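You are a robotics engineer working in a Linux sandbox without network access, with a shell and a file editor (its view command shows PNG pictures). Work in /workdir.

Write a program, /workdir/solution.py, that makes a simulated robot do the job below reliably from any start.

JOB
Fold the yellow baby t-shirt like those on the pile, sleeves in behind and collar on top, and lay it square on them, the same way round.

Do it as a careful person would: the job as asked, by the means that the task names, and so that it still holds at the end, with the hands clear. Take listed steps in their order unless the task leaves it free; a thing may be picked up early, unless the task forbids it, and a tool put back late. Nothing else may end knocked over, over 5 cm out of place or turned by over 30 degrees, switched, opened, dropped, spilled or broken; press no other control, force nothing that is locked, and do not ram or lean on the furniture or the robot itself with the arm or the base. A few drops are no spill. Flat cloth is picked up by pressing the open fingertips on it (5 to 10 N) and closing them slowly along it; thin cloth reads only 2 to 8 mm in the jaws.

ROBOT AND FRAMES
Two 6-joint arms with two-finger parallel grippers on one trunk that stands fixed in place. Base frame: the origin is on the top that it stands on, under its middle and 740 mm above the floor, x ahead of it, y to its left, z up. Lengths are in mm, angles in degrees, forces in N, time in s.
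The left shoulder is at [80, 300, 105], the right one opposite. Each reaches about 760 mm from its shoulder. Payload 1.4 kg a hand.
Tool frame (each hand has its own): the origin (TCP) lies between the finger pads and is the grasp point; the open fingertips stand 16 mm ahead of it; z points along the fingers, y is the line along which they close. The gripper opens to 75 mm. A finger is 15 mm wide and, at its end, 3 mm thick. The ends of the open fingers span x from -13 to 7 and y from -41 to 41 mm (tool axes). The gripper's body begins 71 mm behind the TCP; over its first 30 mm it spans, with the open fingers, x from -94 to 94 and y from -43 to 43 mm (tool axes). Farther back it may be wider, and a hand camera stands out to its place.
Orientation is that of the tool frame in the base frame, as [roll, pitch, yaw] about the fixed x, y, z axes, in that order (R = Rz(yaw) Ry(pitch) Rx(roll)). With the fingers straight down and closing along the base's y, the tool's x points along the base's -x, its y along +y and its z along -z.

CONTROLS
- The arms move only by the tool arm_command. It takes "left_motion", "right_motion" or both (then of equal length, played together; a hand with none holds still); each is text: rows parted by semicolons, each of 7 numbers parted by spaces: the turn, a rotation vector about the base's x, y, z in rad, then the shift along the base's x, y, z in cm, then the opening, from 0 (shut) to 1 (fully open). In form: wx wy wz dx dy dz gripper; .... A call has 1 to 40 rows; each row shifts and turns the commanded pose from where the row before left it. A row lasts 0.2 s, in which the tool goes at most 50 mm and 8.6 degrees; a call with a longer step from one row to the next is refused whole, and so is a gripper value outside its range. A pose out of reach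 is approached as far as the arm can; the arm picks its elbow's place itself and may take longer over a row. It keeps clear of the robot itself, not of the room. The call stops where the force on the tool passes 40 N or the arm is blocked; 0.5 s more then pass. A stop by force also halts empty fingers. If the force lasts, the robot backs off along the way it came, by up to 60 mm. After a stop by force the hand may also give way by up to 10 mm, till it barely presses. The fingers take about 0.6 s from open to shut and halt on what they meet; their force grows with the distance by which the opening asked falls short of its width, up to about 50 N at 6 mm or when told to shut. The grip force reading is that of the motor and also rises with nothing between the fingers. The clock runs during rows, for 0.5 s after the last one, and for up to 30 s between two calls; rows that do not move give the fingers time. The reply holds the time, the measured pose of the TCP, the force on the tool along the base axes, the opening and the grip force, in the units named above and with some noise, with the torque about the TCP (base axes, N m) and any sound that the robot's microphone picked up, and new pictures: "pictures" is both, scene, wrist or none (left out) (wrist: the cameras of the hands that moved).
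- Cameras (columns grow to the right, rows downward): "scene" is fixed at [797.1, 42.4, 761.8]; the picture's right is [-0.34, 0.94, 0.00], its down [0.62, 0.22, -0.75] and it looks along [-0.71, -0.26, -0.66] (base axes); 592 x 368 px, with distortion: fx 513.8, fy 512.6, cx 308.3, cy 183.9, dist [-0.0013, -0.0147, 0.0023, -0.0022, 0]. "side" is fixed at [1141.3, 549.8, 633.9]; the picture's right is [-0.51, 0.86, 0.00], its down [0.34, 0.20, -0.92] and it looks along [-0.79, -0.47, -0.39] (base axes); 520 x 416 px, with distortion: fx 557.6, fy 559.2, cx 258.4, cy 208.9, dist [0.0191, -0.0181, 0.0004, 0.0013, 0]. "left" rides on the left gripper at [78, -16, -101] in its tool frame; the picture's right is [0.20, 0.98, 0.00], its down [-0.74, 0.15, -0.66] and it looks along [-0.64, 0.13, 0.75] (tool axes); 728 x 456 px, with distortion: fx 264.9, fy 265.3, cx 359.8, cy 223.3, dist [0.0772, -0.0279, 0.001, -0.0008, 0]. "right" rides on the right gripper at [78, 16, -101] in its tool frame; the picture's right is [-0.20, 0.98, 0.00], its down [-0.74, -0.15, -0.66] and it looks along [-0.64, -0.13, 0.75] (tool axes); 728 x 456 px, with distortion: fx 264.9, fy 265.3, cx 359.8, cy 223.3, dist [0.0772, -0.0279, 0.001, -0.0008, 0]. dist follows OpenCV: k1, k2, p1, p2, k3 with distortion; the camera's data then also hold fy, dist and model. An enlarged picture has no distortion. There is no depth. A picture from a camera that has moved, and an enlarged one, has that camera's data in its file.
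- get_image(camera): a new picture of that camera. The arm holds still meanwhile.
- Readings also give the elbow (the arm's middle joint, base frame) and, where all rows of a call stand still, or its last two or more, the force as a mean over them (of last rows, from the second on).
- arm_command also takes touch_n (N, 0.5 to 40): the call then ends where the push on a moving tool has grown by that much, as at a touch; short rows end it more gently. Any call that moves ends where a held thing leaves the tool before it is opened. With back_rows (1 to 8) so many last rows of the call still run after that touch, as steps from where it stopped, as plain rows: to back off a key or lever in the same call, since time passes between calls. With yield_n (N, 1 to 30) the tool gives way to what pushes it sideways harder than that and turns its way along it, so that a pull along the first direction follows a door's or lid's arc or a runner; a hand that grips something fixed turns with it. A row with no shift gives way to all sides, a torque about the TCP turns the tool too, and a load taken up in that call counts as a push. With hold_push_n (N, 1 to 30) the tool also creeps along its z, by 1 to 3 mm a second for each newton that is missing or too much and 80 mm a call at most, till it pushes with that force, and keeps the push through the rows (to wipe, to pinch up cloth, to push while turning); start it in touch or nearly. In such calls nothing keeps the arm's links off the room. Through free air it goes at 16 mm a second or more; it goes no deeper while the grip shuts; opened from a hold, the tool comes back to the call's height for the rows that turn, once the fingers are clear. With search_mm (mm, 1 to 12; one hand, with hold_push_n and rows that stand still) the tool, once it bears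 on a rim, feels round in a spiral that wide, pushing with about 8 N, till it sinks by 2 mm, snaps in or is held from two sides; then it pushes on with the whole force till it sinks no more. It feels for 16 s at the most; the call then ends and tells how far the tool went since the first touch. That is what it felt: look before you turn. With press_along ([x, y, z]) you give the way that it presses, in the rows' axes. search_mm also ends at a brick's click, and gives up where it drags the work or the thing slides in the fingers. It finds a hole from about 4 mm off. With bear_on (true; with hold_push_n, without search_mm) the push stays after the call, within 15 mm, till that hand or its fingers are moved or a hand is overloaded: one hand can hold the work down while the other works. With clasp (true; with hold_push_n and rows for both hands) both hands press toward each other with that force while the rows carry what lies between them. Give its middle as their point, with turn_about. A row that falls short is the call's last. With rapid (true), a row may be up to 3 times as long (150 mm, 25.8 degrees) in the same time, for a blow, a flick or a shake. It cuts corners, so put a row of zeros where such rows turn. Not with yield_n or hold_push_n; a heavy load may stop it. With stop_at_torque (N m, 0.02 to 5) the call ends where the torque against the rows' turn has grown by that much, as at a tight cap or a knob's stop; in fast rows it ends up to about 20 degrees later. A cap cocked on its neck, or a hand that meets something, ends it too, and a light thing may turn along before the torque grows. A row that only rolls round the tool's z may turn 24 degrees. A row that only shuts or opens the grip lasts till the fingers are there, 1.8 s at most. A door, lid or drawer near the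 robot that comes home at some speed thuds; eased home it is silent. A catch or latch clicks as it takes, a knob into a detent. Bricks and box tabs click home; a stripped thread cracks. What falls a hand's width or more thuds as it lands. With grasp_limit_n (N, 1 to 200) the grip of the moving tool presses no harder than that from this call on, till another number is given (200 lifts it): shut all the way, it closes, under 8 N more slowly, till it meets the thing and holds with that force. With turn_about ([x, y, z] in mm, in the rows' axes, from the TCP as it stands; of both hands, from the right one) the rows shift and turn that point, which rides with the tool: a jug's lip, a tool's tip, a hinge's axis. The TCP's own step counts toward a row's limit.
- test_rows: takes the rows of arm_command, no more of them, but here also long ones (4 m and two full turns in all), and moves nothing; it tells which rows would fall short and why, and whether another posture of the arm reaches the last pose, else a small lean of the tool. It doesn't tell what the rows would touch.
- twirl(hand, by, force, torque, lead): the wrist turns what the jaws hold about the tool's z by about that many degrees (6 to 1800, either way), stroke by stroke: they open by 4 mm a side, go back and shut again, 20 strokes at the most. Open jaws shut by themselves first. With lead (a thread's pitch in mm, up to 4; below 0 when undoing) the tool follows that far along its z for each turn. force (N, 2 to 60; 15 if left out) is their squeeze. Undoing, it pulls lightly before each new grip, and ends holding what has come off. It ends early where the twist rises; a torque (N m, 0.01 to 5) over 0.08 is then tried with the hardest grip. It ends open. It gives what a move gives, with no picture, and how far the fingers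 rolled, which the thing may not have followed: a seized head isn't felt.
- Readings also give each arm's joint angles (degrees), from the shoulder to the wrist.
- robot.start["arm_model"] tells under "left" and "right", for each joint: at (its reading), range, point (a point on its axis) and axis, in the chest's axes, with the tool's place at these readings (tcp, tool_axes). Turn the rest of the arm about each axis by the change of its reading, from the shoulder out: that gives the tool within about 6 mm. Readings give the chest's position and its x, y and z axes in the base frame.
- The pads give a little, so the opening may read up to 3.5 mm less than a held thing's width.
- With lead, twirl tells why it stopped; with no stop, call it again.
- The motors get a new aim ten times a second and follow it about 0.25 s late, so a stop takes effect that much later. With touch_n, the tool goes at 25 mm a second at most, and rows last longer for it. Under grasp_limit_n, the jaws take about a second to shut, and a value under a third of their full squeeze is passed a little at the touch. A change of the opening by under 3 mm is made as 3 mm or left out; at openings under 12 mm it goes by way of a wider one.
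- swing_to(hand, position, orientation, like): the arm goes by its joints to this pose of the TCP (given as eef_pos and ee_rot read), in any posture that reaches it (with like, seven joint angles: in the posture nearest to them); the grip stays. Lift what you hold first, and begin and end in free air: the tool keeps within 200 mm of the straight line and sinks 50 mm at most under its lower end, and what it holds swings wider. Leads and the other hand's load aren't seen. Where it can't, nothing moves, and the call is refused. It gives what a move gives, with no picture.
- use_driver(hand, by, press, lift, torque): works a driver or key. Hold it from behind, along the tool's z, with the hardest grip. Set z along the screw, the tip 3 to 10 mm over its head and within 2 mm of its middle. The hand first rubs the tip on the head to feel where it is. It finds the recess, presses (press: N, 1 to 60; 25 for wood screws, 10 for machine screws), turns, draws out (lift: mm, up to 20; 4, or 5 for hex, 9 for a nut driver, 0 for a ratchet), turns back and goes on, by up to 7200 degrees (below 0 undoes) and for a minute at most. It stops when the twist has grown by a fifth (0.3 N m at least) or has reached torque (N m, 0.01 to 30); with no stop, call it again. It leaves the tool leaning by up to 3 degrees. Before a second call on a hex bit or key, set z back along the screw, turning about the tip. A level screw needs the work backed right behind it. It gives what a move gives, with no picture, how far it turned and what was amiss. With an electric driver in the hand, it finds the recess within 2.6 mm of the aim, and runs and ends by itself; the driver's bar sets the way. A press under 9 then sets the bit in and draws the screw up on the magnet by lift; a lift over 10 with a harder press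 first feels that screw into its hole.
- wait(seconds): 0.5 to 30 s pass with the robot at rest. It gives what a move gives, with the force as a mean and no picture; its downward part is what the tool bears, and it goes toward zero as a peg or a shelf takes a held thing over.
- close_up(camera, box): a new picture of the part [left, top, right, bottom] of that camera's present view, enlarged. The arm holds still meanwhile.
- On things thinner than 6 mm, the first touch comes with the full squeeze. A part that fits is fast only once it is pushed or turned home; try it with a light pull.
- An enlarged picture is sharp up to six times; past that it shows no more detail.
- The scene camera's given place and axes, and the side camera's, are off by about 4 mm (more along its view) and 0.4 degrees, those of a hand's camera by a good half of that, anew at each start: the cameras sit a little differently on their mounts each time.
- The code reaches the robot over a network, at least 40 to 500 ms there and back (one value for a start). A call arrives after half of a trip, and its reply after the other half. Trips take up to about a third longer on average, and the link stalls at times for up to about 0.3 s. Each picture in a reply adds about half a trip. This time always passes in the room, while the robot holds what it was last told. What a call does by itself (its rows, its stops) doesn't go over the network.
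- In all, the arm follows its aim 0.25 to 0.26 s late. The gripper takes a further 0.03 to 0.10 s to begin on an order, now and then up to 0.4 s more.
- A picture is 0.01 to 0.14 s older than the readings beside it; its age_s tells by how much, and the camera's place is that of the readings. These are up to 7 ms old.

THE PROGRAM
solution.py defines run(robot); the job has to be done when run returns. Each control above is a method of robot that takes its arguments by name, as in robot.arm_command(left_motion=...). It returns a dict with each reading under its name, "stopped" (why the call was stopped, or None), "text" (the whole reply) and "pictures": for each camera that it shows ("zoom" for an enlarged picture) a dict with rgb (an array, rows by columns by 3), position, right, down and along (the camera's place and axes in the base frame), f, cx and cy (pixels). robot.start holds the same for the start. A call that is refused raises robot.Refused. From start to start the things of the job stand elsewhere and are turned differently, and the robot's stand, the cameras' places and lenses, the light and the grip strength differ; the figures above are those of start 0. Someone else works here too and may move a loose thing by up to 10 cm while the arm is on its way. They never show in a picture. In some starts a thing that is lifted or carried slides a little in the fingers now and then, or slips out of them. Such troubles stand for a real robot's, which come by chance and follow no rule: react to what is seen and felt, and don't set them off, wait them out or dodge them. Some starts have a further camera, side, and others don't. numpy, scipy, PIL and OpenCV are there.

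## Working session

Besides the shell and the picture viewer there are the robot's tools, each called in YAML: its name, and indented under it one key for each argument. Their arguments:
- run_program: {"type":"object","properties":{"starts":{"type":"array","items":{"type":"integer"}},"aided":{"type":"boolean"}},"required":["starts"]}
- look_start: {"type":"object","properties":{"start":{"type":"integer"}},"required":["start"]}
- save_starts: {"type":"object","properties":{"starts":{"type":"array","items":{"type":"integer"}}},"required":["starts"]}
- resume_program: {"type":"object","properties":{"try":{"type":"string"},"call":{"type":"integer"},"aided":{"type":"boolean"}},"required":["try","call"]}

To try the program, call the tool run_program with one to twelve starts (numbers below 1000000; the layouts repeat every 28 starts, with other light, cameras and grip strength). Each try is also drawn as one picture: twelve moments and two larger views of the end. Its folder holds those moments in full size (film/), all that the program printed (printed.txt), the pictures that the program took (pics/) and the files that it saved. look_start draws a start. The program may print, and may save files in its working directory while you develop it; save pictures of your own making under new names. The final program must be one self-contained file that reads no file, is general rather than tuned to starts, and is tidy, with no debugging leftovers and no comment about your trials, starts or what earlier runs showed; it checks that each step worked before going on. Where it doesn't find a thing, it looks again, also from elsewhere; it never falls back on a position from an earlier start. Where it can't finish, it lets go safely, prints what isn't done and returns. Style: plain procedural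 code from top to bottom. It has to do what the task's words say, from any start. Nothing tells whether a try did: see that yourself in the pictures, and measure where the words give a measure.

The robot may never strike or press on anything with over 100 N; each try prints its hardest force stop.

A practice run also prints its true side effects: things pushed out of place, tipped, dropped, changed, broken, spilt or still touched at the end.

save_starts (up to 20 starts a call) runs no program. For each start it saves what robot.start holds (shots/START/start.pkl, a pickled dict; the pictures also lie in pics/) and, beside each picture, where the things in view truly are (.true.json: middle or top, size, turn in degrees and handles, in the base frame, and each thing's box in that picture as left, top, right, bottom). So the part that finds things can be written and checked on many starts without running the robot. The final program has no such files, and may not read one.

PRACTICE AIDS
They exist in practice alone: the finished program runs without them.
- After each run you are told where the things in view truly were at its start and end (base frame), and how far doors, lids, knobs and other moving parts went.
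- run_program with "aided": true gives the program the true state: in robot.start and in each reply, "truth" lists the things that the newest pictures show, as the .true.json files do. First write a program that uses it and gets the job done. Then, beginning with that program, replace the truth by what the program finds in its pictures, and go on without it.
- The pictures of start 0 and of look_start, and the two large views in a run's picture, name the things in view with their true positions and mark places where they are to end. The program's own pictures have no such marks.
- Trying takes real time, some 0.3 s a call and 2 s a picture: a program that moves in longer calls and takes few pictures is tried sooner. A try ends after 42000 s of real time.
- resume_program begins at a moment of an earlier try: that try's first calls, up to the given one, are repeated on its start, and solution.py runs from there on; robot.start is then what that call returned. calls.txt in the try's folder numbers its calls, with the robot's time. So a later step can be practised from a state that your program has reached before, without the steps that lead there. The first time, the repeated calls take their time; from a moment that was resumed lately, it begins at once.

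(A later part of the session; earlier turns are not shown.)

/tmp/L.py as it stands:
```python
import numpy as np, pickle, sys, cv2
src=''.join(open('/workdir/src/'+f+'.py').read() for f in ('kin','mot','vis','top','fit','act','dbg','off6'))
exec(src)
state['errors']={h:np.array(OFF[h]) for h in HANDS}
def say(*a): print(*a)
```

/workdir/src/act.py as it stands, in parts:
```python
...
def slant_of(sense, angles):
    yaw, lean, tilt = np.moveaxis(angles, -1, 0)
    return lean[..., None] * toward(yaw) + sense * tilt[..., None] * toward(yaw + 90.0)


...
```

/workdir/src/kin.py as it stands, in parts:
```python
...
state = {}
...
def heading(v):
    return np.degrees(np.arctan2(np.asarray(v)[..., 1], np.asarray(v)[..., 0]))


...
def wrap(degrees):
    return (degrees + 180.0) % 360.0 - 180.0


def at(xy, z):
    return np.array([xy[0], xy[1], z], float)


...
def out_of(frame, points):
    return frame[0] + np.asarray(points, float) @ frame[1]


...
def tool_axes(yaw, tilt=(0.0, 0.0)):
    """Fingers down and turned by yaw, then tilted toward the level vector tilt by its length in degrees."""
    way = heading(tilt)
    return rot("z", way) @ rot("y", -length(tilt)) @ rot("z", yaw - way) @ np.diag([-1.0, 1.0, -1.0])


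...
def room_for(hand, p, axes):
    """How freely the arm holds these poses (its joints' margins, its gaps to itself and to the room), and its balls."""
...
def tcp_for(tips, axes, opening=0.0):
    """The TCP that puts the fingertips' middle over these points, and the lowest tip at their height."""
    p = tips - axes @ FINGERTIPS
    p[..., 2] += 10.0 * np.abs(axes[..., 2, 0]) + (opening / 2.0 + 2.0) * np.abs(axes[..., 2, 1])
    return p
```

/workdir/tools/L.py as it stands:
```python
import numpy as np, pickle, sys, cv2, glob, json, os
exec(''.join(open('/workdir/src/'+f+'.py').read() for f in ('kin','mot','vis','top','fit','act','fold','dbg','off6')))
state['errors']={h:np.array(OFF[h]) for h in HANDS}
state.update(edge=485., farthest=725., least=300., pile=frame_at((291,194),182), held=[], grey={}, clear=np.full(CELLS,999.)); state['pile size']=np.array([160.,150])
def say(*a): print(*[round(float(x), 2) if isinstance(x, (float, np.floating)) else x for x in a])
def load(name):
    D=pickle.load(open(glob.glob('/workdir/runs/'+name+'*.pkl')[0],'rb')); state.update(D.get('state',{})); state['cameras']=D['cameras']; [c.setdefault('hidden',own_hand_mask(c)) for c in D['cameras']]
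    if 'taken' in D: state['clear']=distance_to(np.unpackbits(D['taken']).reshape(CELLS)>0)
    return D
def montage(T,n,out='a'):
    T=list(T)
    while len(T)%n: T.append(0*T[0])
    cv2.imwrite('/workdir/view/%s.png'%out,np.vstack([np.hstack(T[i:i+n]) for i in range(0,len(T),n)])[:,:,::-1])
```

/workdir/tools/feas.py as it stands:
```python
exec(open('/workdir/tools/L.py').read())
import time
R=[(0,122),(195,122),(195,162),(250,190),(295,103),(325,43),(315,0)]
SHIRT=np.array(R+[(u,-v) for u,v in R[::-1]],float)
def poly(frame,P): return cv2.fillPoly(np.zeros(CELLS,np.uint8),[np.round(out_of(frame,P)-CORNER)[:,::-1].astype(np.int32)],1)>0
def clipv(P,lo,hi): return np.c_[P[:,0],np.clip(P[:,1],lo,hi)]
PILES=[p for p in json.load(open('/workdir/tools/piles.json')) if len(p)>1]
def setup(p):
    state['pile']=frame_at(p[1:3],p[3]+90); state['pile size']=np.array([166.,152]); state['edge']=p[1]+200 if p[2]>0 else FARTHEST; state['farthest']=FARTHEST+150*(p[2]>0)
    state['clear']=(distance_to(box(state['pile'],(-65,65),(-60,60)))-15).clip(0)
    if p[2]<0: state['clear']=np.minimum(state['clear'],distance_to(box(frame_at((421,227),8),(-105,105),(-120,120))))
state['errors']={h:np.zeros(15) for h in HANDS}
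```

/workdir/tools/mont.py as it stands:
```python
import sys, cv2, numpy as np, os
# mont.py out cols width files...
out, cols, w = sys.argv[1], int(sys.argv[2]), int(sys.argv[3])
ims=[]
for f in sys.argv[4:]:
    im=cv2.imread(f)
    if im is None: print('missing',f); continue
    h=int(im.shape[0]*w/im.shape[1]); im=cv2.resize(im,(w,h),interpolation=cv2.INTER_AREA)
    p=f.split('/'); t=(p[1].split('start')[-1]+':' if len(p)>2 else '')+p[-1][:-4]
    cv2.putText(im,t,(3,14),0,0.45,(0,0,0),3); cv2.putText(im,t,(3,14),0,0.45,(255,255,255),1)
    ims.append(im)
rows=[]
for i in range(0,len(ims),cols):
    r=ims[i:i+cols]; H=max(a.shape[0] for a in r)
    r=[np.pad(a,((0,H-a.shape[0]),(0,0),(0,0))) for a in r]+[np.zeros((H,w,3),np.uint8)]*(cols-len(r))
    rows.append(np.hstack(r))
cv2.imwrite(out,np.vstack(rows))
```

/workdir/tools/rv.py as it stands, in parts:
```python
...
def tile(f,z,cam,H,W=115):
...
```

View /workdir/view/a.png

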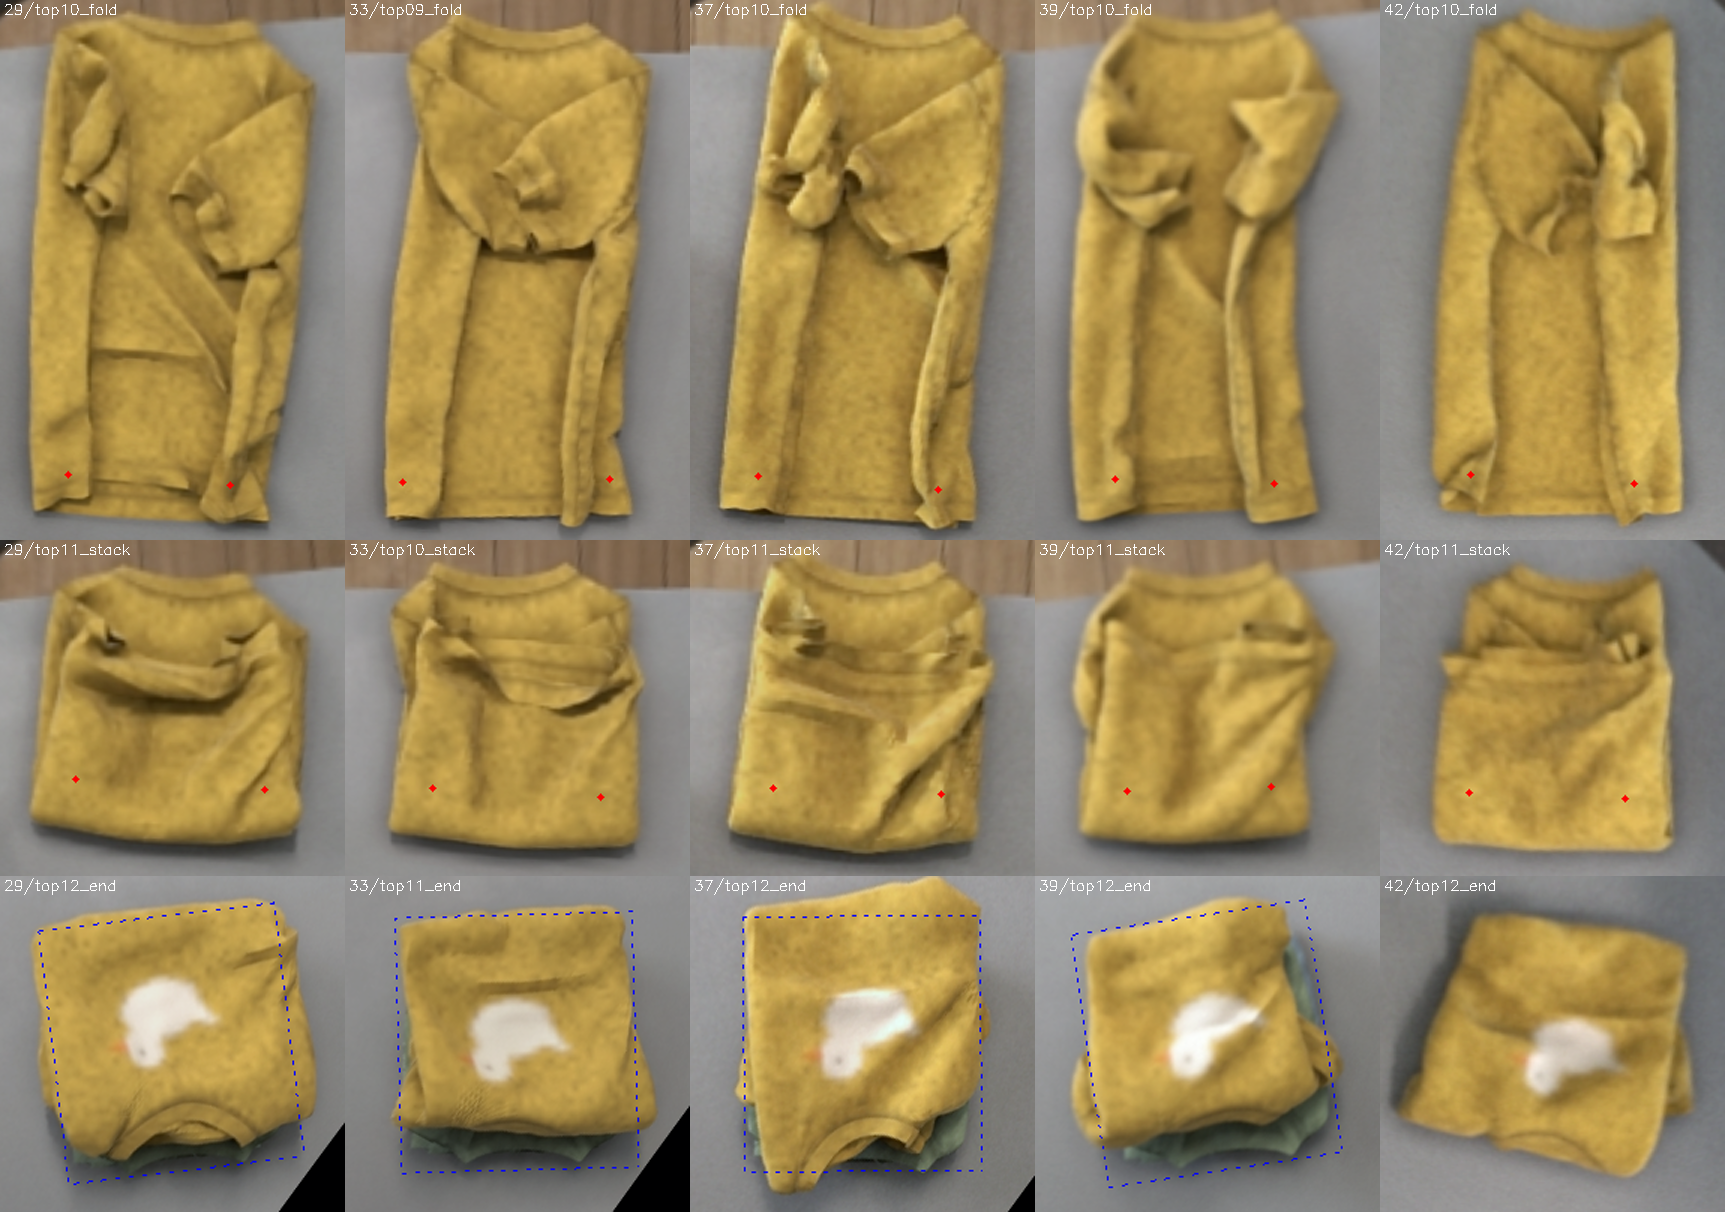

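View /workdir/view/b.png

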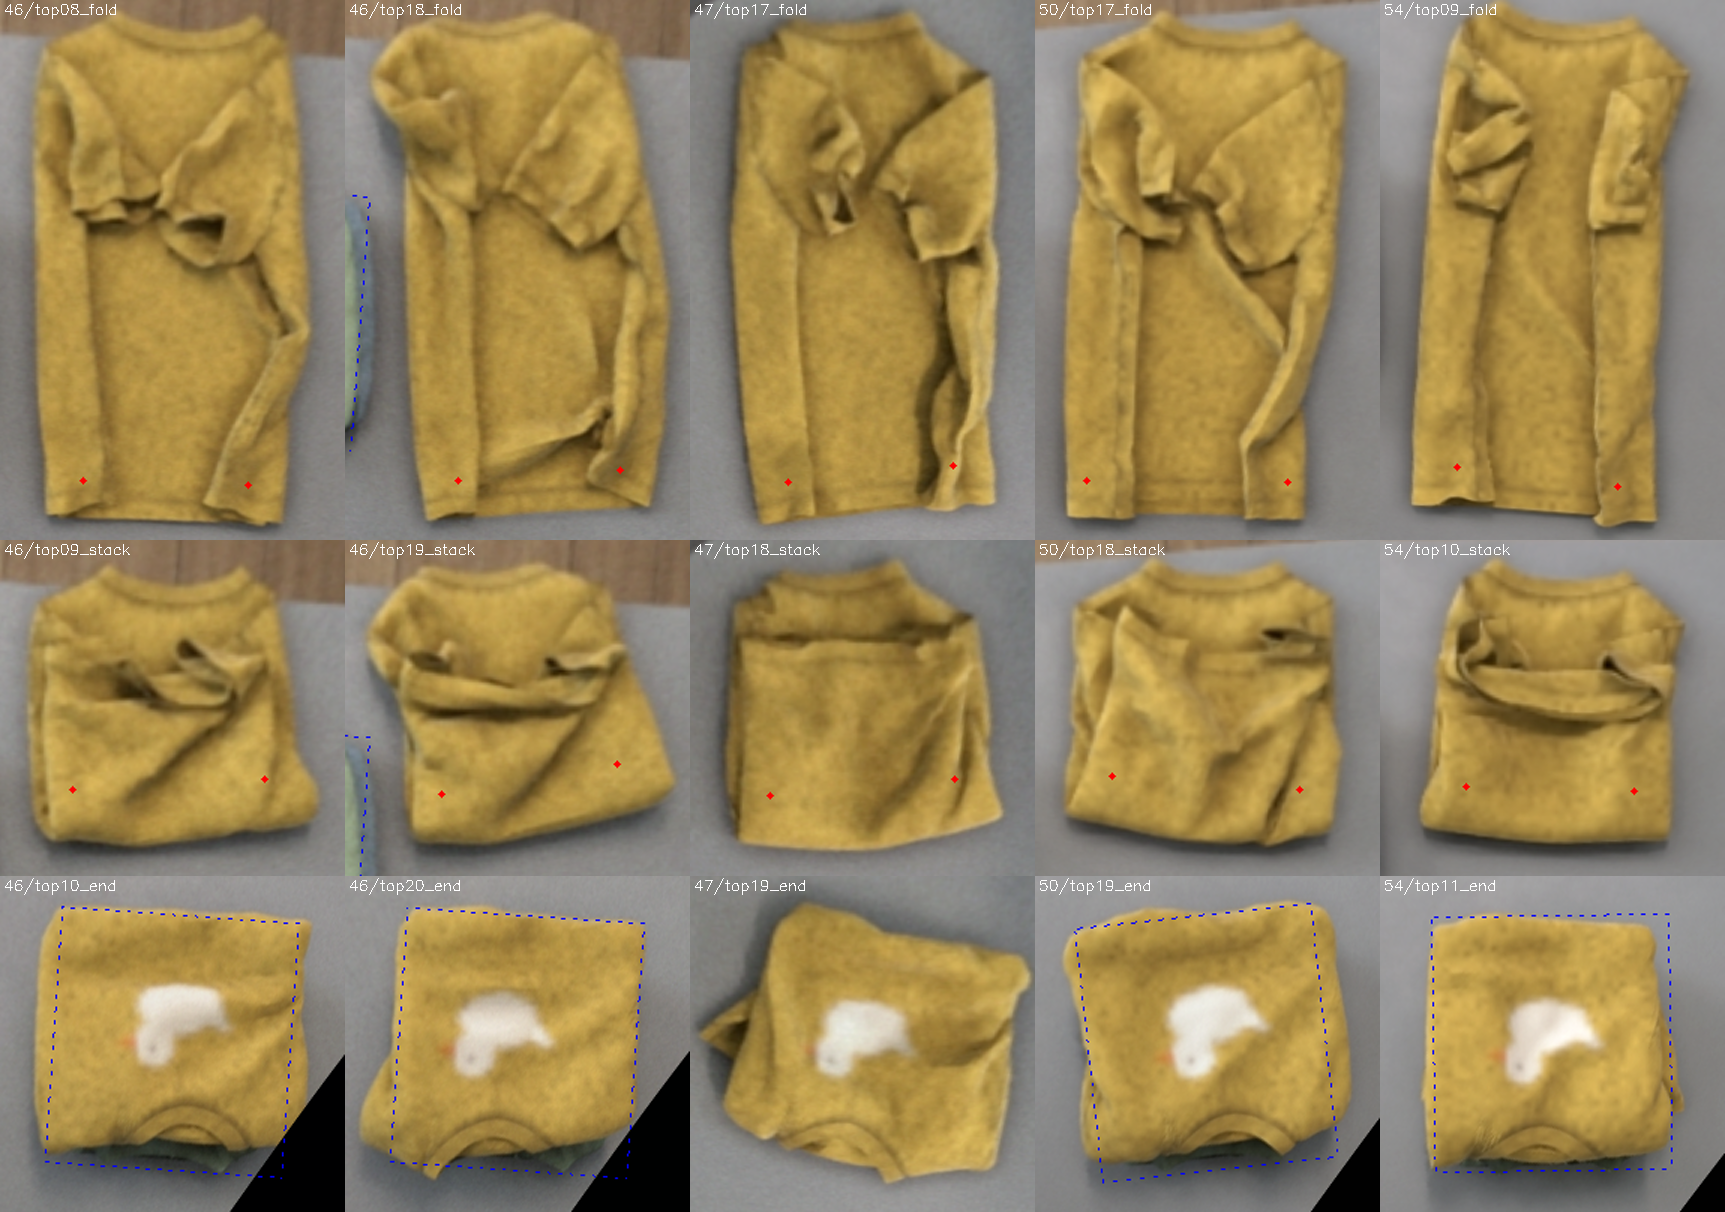

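```bash
cd /workdir && cat tools/lab.sh tools/mkres.py src/res.py src/e29.py src/e28.py tools/hov.py; cat runs/058*/log.txt | grep -v WHY | cut -c1-200 | tail -30; tail -5 runs/057_start1/calls.txt | cut -c1-200
```

```text
#!/bin/bash
cd /workdir; r=$(ls runs | tail -1)
grep -A1 'PUSH\|^[A-JL-Z]\|edges\|held e' runs/$r/log.txt | grep -v '^--\|KEPT\|w0.0/[34]. *$' | sed 's/ real[0-9]*//; s/F\[[^]]*\] //g; s/\.\([] ]\)/\1/g; s/  */ /g' | cut -c1-170
R=195 Z=10 python3 tools/fv.py 5 0.95 $r/top; python3 tools/mont.py view/b.png 3 600 runs/$r/pics/*zoom*.png; python3 tools/cat2.py
# mkres.py RUN/topNN : writes src/res.py with the state of that moment, for resumed experiments
exec(open('/workdir/tools/L.py').read())
D=load(sys.argv[1]); s=D['state']
open('/workdir/src/res.py','w').write('''
def resume(robot):
    begin(robot); note(robot.start)
    state['errors'] = {h: np.array(e) for h, e in %r.items()}
    state['grey'] = {h: np.array(e) for h, e in %r.items()}
    state.update(edge=%r, farthest=%r, pile=frame_at(%r, %r)); state['pile size'] = np.array(%r)
'''%({h:e.round(3).tolist() for h,e in s['errors'].items()},{c['hand']:c['grey'].tolist() for c in D['cameras']},float(s['edge']),float(s['farthest']),s['pile'][0].tolist(),float(heading(s['pile'][1][0])),s['pile size'].tolist()))

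def resume(robot):
    begin(robot); note(robot.start)
    state['errors'] = {h: np.array(e) for h, e in {'left': [-0.48, 0.167, -0.072, 2.658, 1.765, -0.782, 10.699, -0.068, -5.303, 0.023, 0.01, 0.023, 2.937, -1.786, -2.993], 'right': [0.142, 0.706, 0.336, -1.159, -0.568, -0.825, -2.48, 0.875, -1.697, -0.336, -0.113, -0.011, 4.862, 0.885, -6.399]}.items()}
    state['grey'] = {h: np.array(e) for h, e in {'right': [131.0, 128.0, 121.0], 'left': [123.0, 119.0, 111.0]}.items()}
    state.update(edge=498.0, farthest=725.0, pile=frame_at([282.79442786103385, 179.8474381502768], -174.14500214535263)); state['pile size'] = np.array([162.5677432653904, 152.0656952212691])
HOVERS = (65.0,)
def push(mask, frame, by):
    """Pushes along the frame's first axis."""
    u = extent(mask, frame, 0, 0.0)[0]; way = heading(frame[1][0]); best = []
    for hand in HANDS:
        for yaw in (way, way + 180):
            axes = tool_axes(yaw); P = np.array([tcp_for(at(out_of(frame, (u + d, 0)), z), axes) for d, z in ((-28, 110), (-28, 47), (by - 6, 47), (by - 25, 52), (by - 30, 110))])
            best.append((room_for(hand, P, np.array([axes] * 5))[0].min(), hand, axes, P))
    r, hand, axes, P = max(best, key=lambda b: b[0]); say("push", hand, r)
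    swing({**PARKED, hand: joints_for(hand, P[0], axes)[0]}, 70.0); move({hand: [(p, axes, 70.0) for p in P[1:]]}, speed=15.0)
    cameras, mask = find_things(58.0); keep(None, mask); zoom(at(state["pile"][0], 50), 200)
    say("RESULT", np.percentile(into(state["pile"], points_of(mask)), [0.2, 99.8], axis=0).T.ravel()); return mask

def run(robot):
    resume(robot); flip(0.0); mask = shirt_mask(state["cameras"], 58.0)
    mask = push(mask, state["pile"], 25.0)
    push(mask, frame_at(state["pile"][0], heading(state["pile"][1][0]) - 90.0), 15.0)
PAT_OFF = (0.0, 2.0, 1.0, 50.0), (0.0, 6.0, 1.0, 50.0), (0.0, 20.0, 1.0, 50.0), (0.0, 50.0, 1.0, 50.0)

def pats(mask, frame):
    for i, u in enumerate((45.0, 145.0, 245.0)):
        spots = out_of(frame, [(u, v) for v in extent(mask, frame, 1, u) + [8.0, -8.0]])
        plan = first_plan([action(spots, [frame[1][0]] * 2, [[stop(s, 20.0)] for s in spots], PAT_OFF, 50.0, slack=10.0, thick=30.0)])
        routes = plan["routes"]; shift = at(25.0 * frame[1][0], 0.0)
        if not i: swing({hand: joints_for(hand, places[0], axes[0])[0] for hand, (places, axes) in routes.items()}, 50.0)
        go = lambda *z: {hand: [(places[2] + shift + k * UP, axes[2], 50.0) for k in z] for hand, (places, axes) in routes.items()}
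        move(go(50.0, 0.0)); move(go(0.0, 1.0, 0.0, 1.0), hold_push_n=6.0, press_along=[0, 0, -1]); move(go(50.0))

def turnings(mask, packet, long, goal, over):
    turn = wrap(heading(goal[1][0]) - heading(packet[1][0]) + 180.0 * over)
    corners = extent(mask, packet, 1, 35.0) + [24.0, -24.0]
    spots = out_of(packet, [(extent(mask, packet, 0, v)[0] + 32.0, v) for v in corners])
    floor, end, high = floor_at(goal[0]), 8.0 - long / 2, long + 5.0
    for hover in HOVERS:
        way = [(out_of(packet, (u, corners.mean())), floor_at(spots[0]) + z, 0.0, 0.0) for u, z in ((35.0, 100.0), (70.0, high + 10.0))]
        way += [(out_of(goal, (a, 0.0)), floor + z, turn, tilt) for a, z, tilt in (
            (hover - 40.0, high, 0.0), (hover, 135.0, 10.0), (hover, 92.0, 15.0), (0.65 * hover + 0.35 * end, 90.0, 25.0),
            (0.25 * hover + 0.75 * end, 62.0, 30.0), (end, 24.0, 40.0))]
        ways = [[stop(xy + v * toward(heading(packet[1][1]) + turned), z, turned, tilt * goal[1][0]) for xy, z, turned, tilt in way]
                for v in corners - corners.mean()]
        say("hover", hover)
        yield action(spots, [packet[1][0]] * 2, ways, SLIP_OFF, opening=56.0, slack=8.0, thick=30.0)

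HOVERS = (110.0, 100.0, 90.0, 75.0)
PACKET[0] = 176.0

def flip(way):
    cameras, mask = find_things(18.0); packet, size, fill = packet_in(mask, way); say("PACKET", packet[0], heading(packet[1][0]), size, fill)
    zoom(at(points_of(mask).mean(0), 20), 220)
    plan = first_plan(turnings(mask, packet, size[0], state["pile"], True))
    for h, (p, ax) in plan['routes'].items(): say(h, np.degrees(np.arcsin(ax[:, :2, 2] @ state['pile'][1].T)).T)
    if grab(plan, mask):
        
        finish(plan)
    cameras, mask = find_things(58.0); keep(None, mask); zoom(at(state["pile"][0], 50), 200)
    say("RESULT", np.percentile(into(state["pile"], points_of(mask)), [0.2, 99.8], axis=0).T.ravel())
exec(open('/workdir/tools/L.py').read())
T=[]
for d in sorted(glob.glob('/workdir/runs/'+sys.argv[1])):
    for f in sorted(glob.glob(d+'/top*stack.pkl')):
        D=load(f[14:-4]); J=list(D['plan']['jobs'].values()); S=np.mean([j['stops'] for j in J],0)
        print(f[14:],'pile',state['pile'][0],round(heading(state['pile'][1][0])),'cost',round(D['plan']['cost']),[(int(into(state['pile'],S[m,:2])[0]),int(S[m,2])) for m in J[0]['marks'][3:]])
    for f in sorted(glob.glob(d+'/pics/*_scene.png')):
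        n=int(os.path.basename(f)[:-10])
        if not os.path.exists(d+'/pics/%03d_left.png'%(n+1)) or not os.path.exists(d+'/pics/%03d_right.png'%(n+2)) or n<30: continue
        j=json.load(open(f[:-3]+'json')); im=cv2.imread(f)[:,:,::-1]; j['rgb']=im; c=camera_from(j)
        u,v=project(c,at(state['pile'][0],110)); r=150*c['lens'][0,0]/length(at(state['pile'][0],110)-c['position'])
        M=np.array([[190/r,0,190-u*190/r],[0,190/r,190-v*190/r]]); t=cv2.warpAffine(im,M,(380,380),flags=cv2.INTER_CUBIC); cv2.putText(t,d[-2:],(3,14),0,0.5,(255,255,255),1); T.append(t)
montage(T,5)
 [-26. -27. -27. -27. -27. -27. -29. -32. -36. -32. -31. -34. -43. -49. -50. -51. -53. -61.]]
left [[ -1.  -1.  -1.  -1.  -1.  -5.  -9. -15. -20. -13.  -2.   3.  11.  17.  17.  16.  15.   5.]
 [ 27.  27.  27.  27.  27.  26.  24.  22.  22.  23.  21.  20.  20.  20.  21.  21.  22.  22.]]
KEPT top01_flip t 299.0 area 26565 cost 91 [[[442, -85, 12], [424, -7, 35], [363, -17, 15], [406, -118, 21]], [476, -54, 2], 56]
  t306.2 real357 n16 l [296   3 103] lag[3 0 0] F[ 2 -2  1] w56.2/0 | r [ 308 -117  106] lag[ 2  0 -4] F[1 0 1] w56.4/0  
  gone [0 0] 962 962
  t308.2 real361 n2 r [ 306 -121   52] lag[ 4  4 -1] F[0 0 2] w56.4/0 | l [296   7  53] lag[ 2 -3 -1] F[-1  1  1] w56.2/0  
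  t309.6 real370 n2 r [ 309 -115    8] lag[ 4  1 -1] F[ 0 -2  2] w56.4/0 | l [299   4  11] lag[ 1 -4 -3] F[0 0 2] w56.2/0  
  t312.6 real444 n10 r [ 336 -104    2] lag[ 0 -6 -5] F[-4 -4 12] w7.8/15 | l [327  -6   2] lag[-3  5 -5] F[-2  2 13] w7.6/17 PUSH 
  t318.1 real616 n22 r [365 139  68] lag[ 2 -2  4] F[3 2 1] w6.4/9 | l [357 251  65] lag[-4 -1  3] F[-4 -1  0] w7.2/13  
  t320.1 real675 n5 r [401 140 124] lag[0 1 6] F[ 2  1 -1] w35.8/0 | l [393 253 121] lag[-5  1  2] F[ 0  1 -1] w35.6/0  
  held True
  t324.7 real705 n18 l [322 301 364] lag[-4 -1  3] F[ 0  0 -2] w0.0/38 | r [ 226 -534  402] lag[-2 -2  0] F[ 0 -1 -2] w0.0/38  
  t330.0 real715 n18 l [366  13 426] lag[-1 -1  4] F[-3  1 -4] w0.0/38 | r [ 352 -158  385] lag[1 0 2] F[ 0 -1  0] w0.0/39  
KEPT top02_end t 330.0 area 24729 cost None [[[268, 147, 51], [267, 256, 42], [296, 232, 53], [289, 131, 53]], [238, 178, 43], 85]
RESULT [-115.   49.  -87.   81.]
push left 4.21
  t335.2 real725 n7 l [422 196 114] lag[-2  5 -4] F[0 0 1] w69.6/0 | r [ 324 -386  277] lag[-1 -5  1] F[1 0 2] w70.0/0  
  t339.2 real775 n15 l [402 197 110] lag[-4  1 -1] F[-4  1 -1] w69.6/0  
  t342.8 real782 n13 l [319 301 368] lag[ 0  0 -1] F[0 0 1] w0.0/34 | r [ 225 -536  401] lag[-2  0  1] F[ 1  0 -1] w0.0/38  
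  t348.0 real792 n18 l [364  15 429] lag[ 1 -4  2] F[-3  1 -4] w0.0/35 | r [ 352 -160  387] lag[1 2 0] F[ 0 -1  2] w0.0/38  
KEPT top03_end t 348.0 area 23728 cost None [[[267, 147, 51], [267, 256, 42], [295, 232, 53], [288, 130, 54]], [237, 178, 42], 85]
RESULT [-105.   49.  -89.   82.]
push left 9.12
  t354.2 real805 n13 l [293  70 113] lag[-1  3 -4] F[0 1 1] w70.0/0 | r [ 321 -388  281] lag[ 2 -3 -3] F[2 0 2] w70.0/0  
  t358.2 real832 n14 l [290  84 112] lag[ 0  2 -2] F[-2  3 -2] w70.0/0  
  t363.1 real841 n19 l [315 299 367] lag[3 1 0] F[ 0 -2  1] w0.0/38 | r [ 224 -535  400] lag[ 0 -1  2] F[0 0 0] w0.0/33  
  t368.4 real852 n18 l [368  13 433] lag[-3 -1 -2] F[-2  0 -4] w0.0/38 | r [ 354 -157  388] lag[-1 -1  0] F[ 0  0 -3] w0.0/34  
KEPT top04_end t 368.4 area 23359 cost None [[[267, 147, 51], [267, 256, 42], [295, 232, 53], [288, 130, 54]], [237, 178, 42], 85]
RESULT [-104.   49.  -87.   81.]
101 325.0 s arm_command
102 329.6 s arm_command
103 334.9 s arm_command
104 336.4 s get_image
105 337.1 s close_up
```

```bash
cd /workdir && cat > /tmp/h1.py <<'E'
exec(open('/workdir/tools/feas.py').read())
import multiprocessing as mp
def job(p):
    setup(p); goal=state['pile']; out=[]
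    if p[2]<0: return None
    for z in (215,190,160,120,90):
        best=None
        for hover in range(150,-20,-10):
            # grid over tilts for the left hand with yaw fixed +-10
            Y,L,T=np.meshgrid([-15,0,15],np.arange(-40,41,5),np.arange(-40,41,5))
            ang=np.c_[Y.ravel()+wrap(heading(goal[1][0])+180)+0,L.ravel(),T.ravel()].astype(float)
            ok=[]
            for d in (90,-90):
                a=ang+[d,0,0]; ax=tool_axes(a[:,0],slant_of(1,a))
                tip=at(out_of(goal,(hover,-55)),40+z)
                P=tcp_for(np.tile(tip,(len(a),1)),ax,0.0)
                r=room_for('left',P,ax)[0].min(-1)
                t=(slant_of(1,a)@goal[1][0])
                ok+=list(t[r>2.5])
            if ok and max(ok)>=-20: best=(hover,int(max(ok))); break
        out.append(best)
    return p[0],p[1:],out
for r in mp.Pool(4).map(job,PILES):
    if r: print(r)
E
python3 /tmp/h1.py; nproc
```

```text
(0, [265, 149, 90], [(-10, -19), (130, -19), (150, -15), (150, -6), (150, 0)])
(1, [275, 183, 97], [None, (40, -19), (130, -16), (140, -11), (140, -4)])
(2, [259, 213, 91], [None, None, (20, -19), (70, -18), (90, -12)])
(3, [320, 184, 92], [None, (60, -19), (120, -19), (150, -14), (150, -2)])
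(4, [232, 225, 95], [None, None, (-10, -19), (40, -18), (60, -13)])
(5, [239, 199, 91], [None, None, (10, -19), (70, -19), (80, -13)])
(6, [275, 166, 95], [(0, -19), (130, -19), (150, -14), (150, -6), (150, 0)])
(8, [270, 173, 87], [None, (0, -19), (70, -19), (130, -19), (130, -10)])
(9, [288, 192, 90], [None, (-10, -18), (70, -19), (120, -19), (130, -10)])
(10, [223, 217, 90], [None, None, None, (30, -18), (60, -17)])
(11, [244, 263, 98], [None, None, None, (30, -17), (60, -15)])
(12, [224, 141, 90], [(80, -19), (110, -13), (140, -10), (150, -10), (120, 2)])
(13, [300, 166, 94], [(20, -19), (100, -19), (150, -16), (150, -7), (150, 0)])
(15, [287, 167, 95], [(10, -19), (150, -19), (150, -14), (150, -6), (150, 0)])
(16, [300, 190, 89], [None, (10, -20), (80, -19), (130, -19), (150, -13)])
(17, [270, 141, 95], [(150, -8), (150, -8), (150, -4), (150, 4), (150, 11)])
(18, [275, 144, 87], [(0, -20), (70, -19), (150, -16), (150, -9), (150, -3)])
(20, [302, 163, 85], [None, (40, -19), (100, -19), (150, -18), (150, -7)])
(21, [306, 208, 90], [None, (0, -20), (70, -19), (120, -18), (140, -12)])
(22, [279, 180, 96], [None, (50, -19), (140, -19), (150, -11), (150, -5)])
(24, [276, 258, 96], [None, None, (20, -19), (70, -18), (100, -17)])
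(25, [237, 199, 90], [None, None, (10, -19), (60, -18), (80, -13)])
(26, [328, 161, 92], [(50, -19), (130, -19), (150, -17), (150, -6), (150, 4)])
(27, [252, 256, 95], [None, None, (-10, -19), (40, -17), (70, -15)])
2
```

```bash
cd /workdir && ls runs/05[1678]*/pics/*zoom*; python3 tools/mont.py view/a.png 4 450 runs/051*/pics/*zoom*.png runs/055*/pics/*zoom*.png runs/056*/pics/*zoom*.png runs/057*/pics/*zoom*.png runs/058*/pics/*zoom*.png; cat src/e27.py src/e26lib.py
```

```text
runs/051_start9/pics/105_zoom.json
runs/051_start9/pics/105_zoom.png
runs/051_start9/pics/112_zoom.json
runs/051_start9/pics/112_zoom.png
runs/056_start1/pics/119_zoom.json
runs/056_start1/pics/119_zoom.png
runs/056_start1/pics/125_zoom.json
runs/056_start1/pics/125_zoom.png
runs/056_start1/pics/140_zoom.json
runs/056_start1/pics/140_zoom.png
runs/057_start1/pics/094_zoom.json
runs/057_start1/pics/094_zoom.png
runs/057_start1/pics/110_zoom.json
runs/057_start1/pics/110_zoom.png
runs/057_start1/pics/122_zoom.json
runs/057_start1/pics/122_zoom.png
runs/057_start1/pics/130_zoom.json
runs/057_start1/pics/130_zoom.png
runs/057_start1/pics/133_zoom.json
runs/057_start1/pics/133_zoom.png
runs/057_start1/pics/140_zoom.json
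runs/057_start1/pics/140_zoom.png
runs/058_start1/pics/123_zoom.json
runs/058_start1/pics/123_zoom.png
runs/058_start1/pics/134_zoom.json
runs/058_start1/pics/134_zoom.png
runs/058_start1/pics/141_zoom.json
runs/058_start1/pics/141_zoom.png
runs/058_start1/pics/148_zoom.json
runs/058_start1/pics/148_zoom.png

SMOOTH_OFF = (0.0, 0.0, 1.0, 22.0), (14.0, 4.0, 0.3, 40.0), (52.0, 8.0, 0.2, 40.0), (62.0, 75.0, 0.2, 40.0)

def liftings(mask, packet, long, goal, grip=92.0, thick=28.0):
    turn = wrap(heading(goal[1][0]) - heading(packet[1][0]))
    sides = extent(mask, packet, 1, grip) + [33.0, -33.0]
    spots, floor = out_of(packet, [(grip, v) for v in sides]), floor_at(goal[0])
    a = grip - long / 2
    way = [(out_of(packet, (grip - 5.0, 0.0)), 50.0, 0.0, 20.0), (out_of(packet, (grip - 10.0, 0.0)), floor + 80.0, 0.0, 30.0)]
    way += [(out_of(goal, (a - back, 0.0)), floor + z, turn, tilt) for back, z, tilt in ((20.0, 80.0, 35.0), (8.0, 40.0, 45.0), (0.0, 16.0, 50.0))]
    ways = [[stop(xy + (v + np.sign(v) * 0.25 * tilt) * toward(heading(packet[1][1]) + turned), z, turned, -np.sign(v) * tilt * goal[1][1]) for xy, z, turned, tilt in way] for v in sides]
    yield action(spots, [packet[1][1], -packet[1][1]], ways, SMOOTH_OFF, opening=60.0, slack=10.0, thick=thick)

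def view():
    cameras, mask = find_things(58.0); keep(None, mask); zoom(at(state["pile"][0], 50), 200)
    say("RESULT", np.percentile(into(state["pile"], points_of(mask)), [0.2, 99.8], axis=0).T.ravel()); return mask

def strokes(mask):
    packet, size, fill = packet_in(mask, 180.0)
    for i, u in enumerate((35.0, 90.0)):
        spots = out_of(packet, [(u, -35.0), (u, 35.0)]); ends = out_of(packet, [(u, -50.0), (u, 50.0)])
        plan = first_plan([action(spots, spots - ends, [[stop(end, 40.0)] for end in ends], STAND_OFF, 0.0, slack=30.0, thick=80.0)])
        if not plan: say("no stroke plan"); continue
        if not i: swing({hand: joints_for(hand, places[1], axes[1])[0] for hand, (places, axes) in plan["routes"].items()})
        move(paths_of(plan, [1])); move(paths_of(plan, [2]))
        move(paths_of(plan, [2, 2, 2, -5]), speed=5.0, hold_push_n=2.0, press_along=[0, 0, -1])
        move(paths_of(plan, [-2, -1]))

def run(robot):
    resume(robot)
    cameras, mask = find_things(18.0); packet, size, fill = packet_in(mask, 180.0); say("PACKET", packet[0], heading(packet[1][0]), size, fill)
    mask2 = mask & box(frame_at((0, 0), 0), (0, 500), (-130, 22))
    plan = first_plan(liftings(mask2, packet, size[0], state["pile"])); mid = points_of(mask).mean(0)
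    if grab(plan, mask):
        carry(plan, 0, 5); zoom(at(state["pile"][0], 60), 220); finish(plan, 5)
    strokes(view()); view()

STAND_OFF = (0.0, 2.0, 1.0, 0.0), (0.0, 6.0, 1.0, 0.0), (0.0, 20.0, 1.0, 0.0), (0.0, 70.0, 1.0, 0.0)

def slide(mask, spots, ends):
    plan = first_plan([action(spots, ends - spots, [[stop(end, 0.0)] for end in ends], STAND_OFF, 0.0, slack=90.0, edge=False)])
    routes = plan["routes"]; keep(plan, mask)
    swing({**PARKED, **{hand: joints_for(hand, places[0], axes[0])[0] for hand, (places, axes) in routes.items()}})
    move(paths_of(plan, [1])); move(paths_of(plan, [2]))
    move(paths_of(plan, [2, 2, 2, 2, -5]), speed=12.0, hold_push_n=5.0, press_along=[0, 0, -1])
    move(paths_of(plan, [-2, -1]))

def top_folds(mask, frame):
    chest, hem = extent(mask, frame, 1, 270.0), extent(mask, frame, 1, 30.0)
    ahead = max(165.0 - frame[0][0], 0.0)
    for inset in (24.0, 17.0):
        spots, ways = [], []
        for v in chest + [inset, -inset]:
            start, end = extent(mask, frame, 0, v)[1] - 24.0, 13.0
            spots.append(out_of(frame, (start, v)))
            arch = [(0.01, 0.16, 0.0), (0.14, 0.4, 0.0), (0.5, 0.47, 5.0), (0.78, 0.39, 15.0), (0.94, 0.26, 25.0), (1.0, 0.12, 35.0)]
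            ways.append([stop(out_of(frame, (ahead + start + share * (end - start), v + share * (hem - chest).mean())),
                              rise * (start - end), 0.0, tilt * frame[1][0]) for share, rise, tilt in arch])
        yield action(spots, [-frame[1][0]] * 2, ways, LIFT_OFF, opening=44.0, slack=30.0, thick=16.0)

def liftings(mask, packet, long, goal, grip=92.0, thick=28.0):
    turn = wrap(heading(goal[1][0]) - heading(packet[1][0]))
    sides = extent(mask, packet, 1, grip) + [38.0, -38.0]
    spots, floor = out_of(packet, [(grip, v) for v in sides]), floor_at(goal[0])
    a = grip - long / 2
    way = [(out_of(packet, (grip - 25.0, 0.0)), 80.0, 0.0, 0.0), (out_of(packet, (grip - 50.0, 0.0)), floor + 125.0, 0.0, 0.0)]
    way += [(out_of(goal, (a - back, 0.0)), floor + z, turn, tilt) for back, z, tilt in ((45.0, 125.0, 10.0), (30.0, 80.0, 20.0), (8.0, 45.0, 30.0), (0.0, 22.0, 35.0))]
    ways = [[stop(xy + v * toward(heading(packet[1][1]) + turned), z, turned, -np.sign(v) * tilt * goal[1][1]) for xy, z, turned, tilt in way] for v in sides]
    yield action(spots, [packet[1][1], -packet[1][1]], ways, SLIP_OFF, opening=64.0, slack=10.0, thick=thick)

def transfer(way):
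    cameras, mask = find_things(18.0); packet, size, fill = packet_in(mask, way); say("PACKET", packet[0], heading(packet[1][0]), size, fill)
    zoom(at(points_of(mask).mean(0), 20), 220)
    plan = first_plan(liftings(mask, packet, size[0], state["pile"]))
    if grab(plan, mask):
        zoom(at(points_of(mask).mean(0), 40), 220)
        carry(plan, 0, 3); zoom(at(state["pile"][0], 100), 260); finish(plan, 3)
    cameras, mask = find_things(58.0); keep(None, mask); zoom(at(state["pile"][0], 50), 200)
    say("RESULT", np.percentile(into(state["pile"], points_of(mask)), [0.2, 99.8], axis=0).T.ravel())
```

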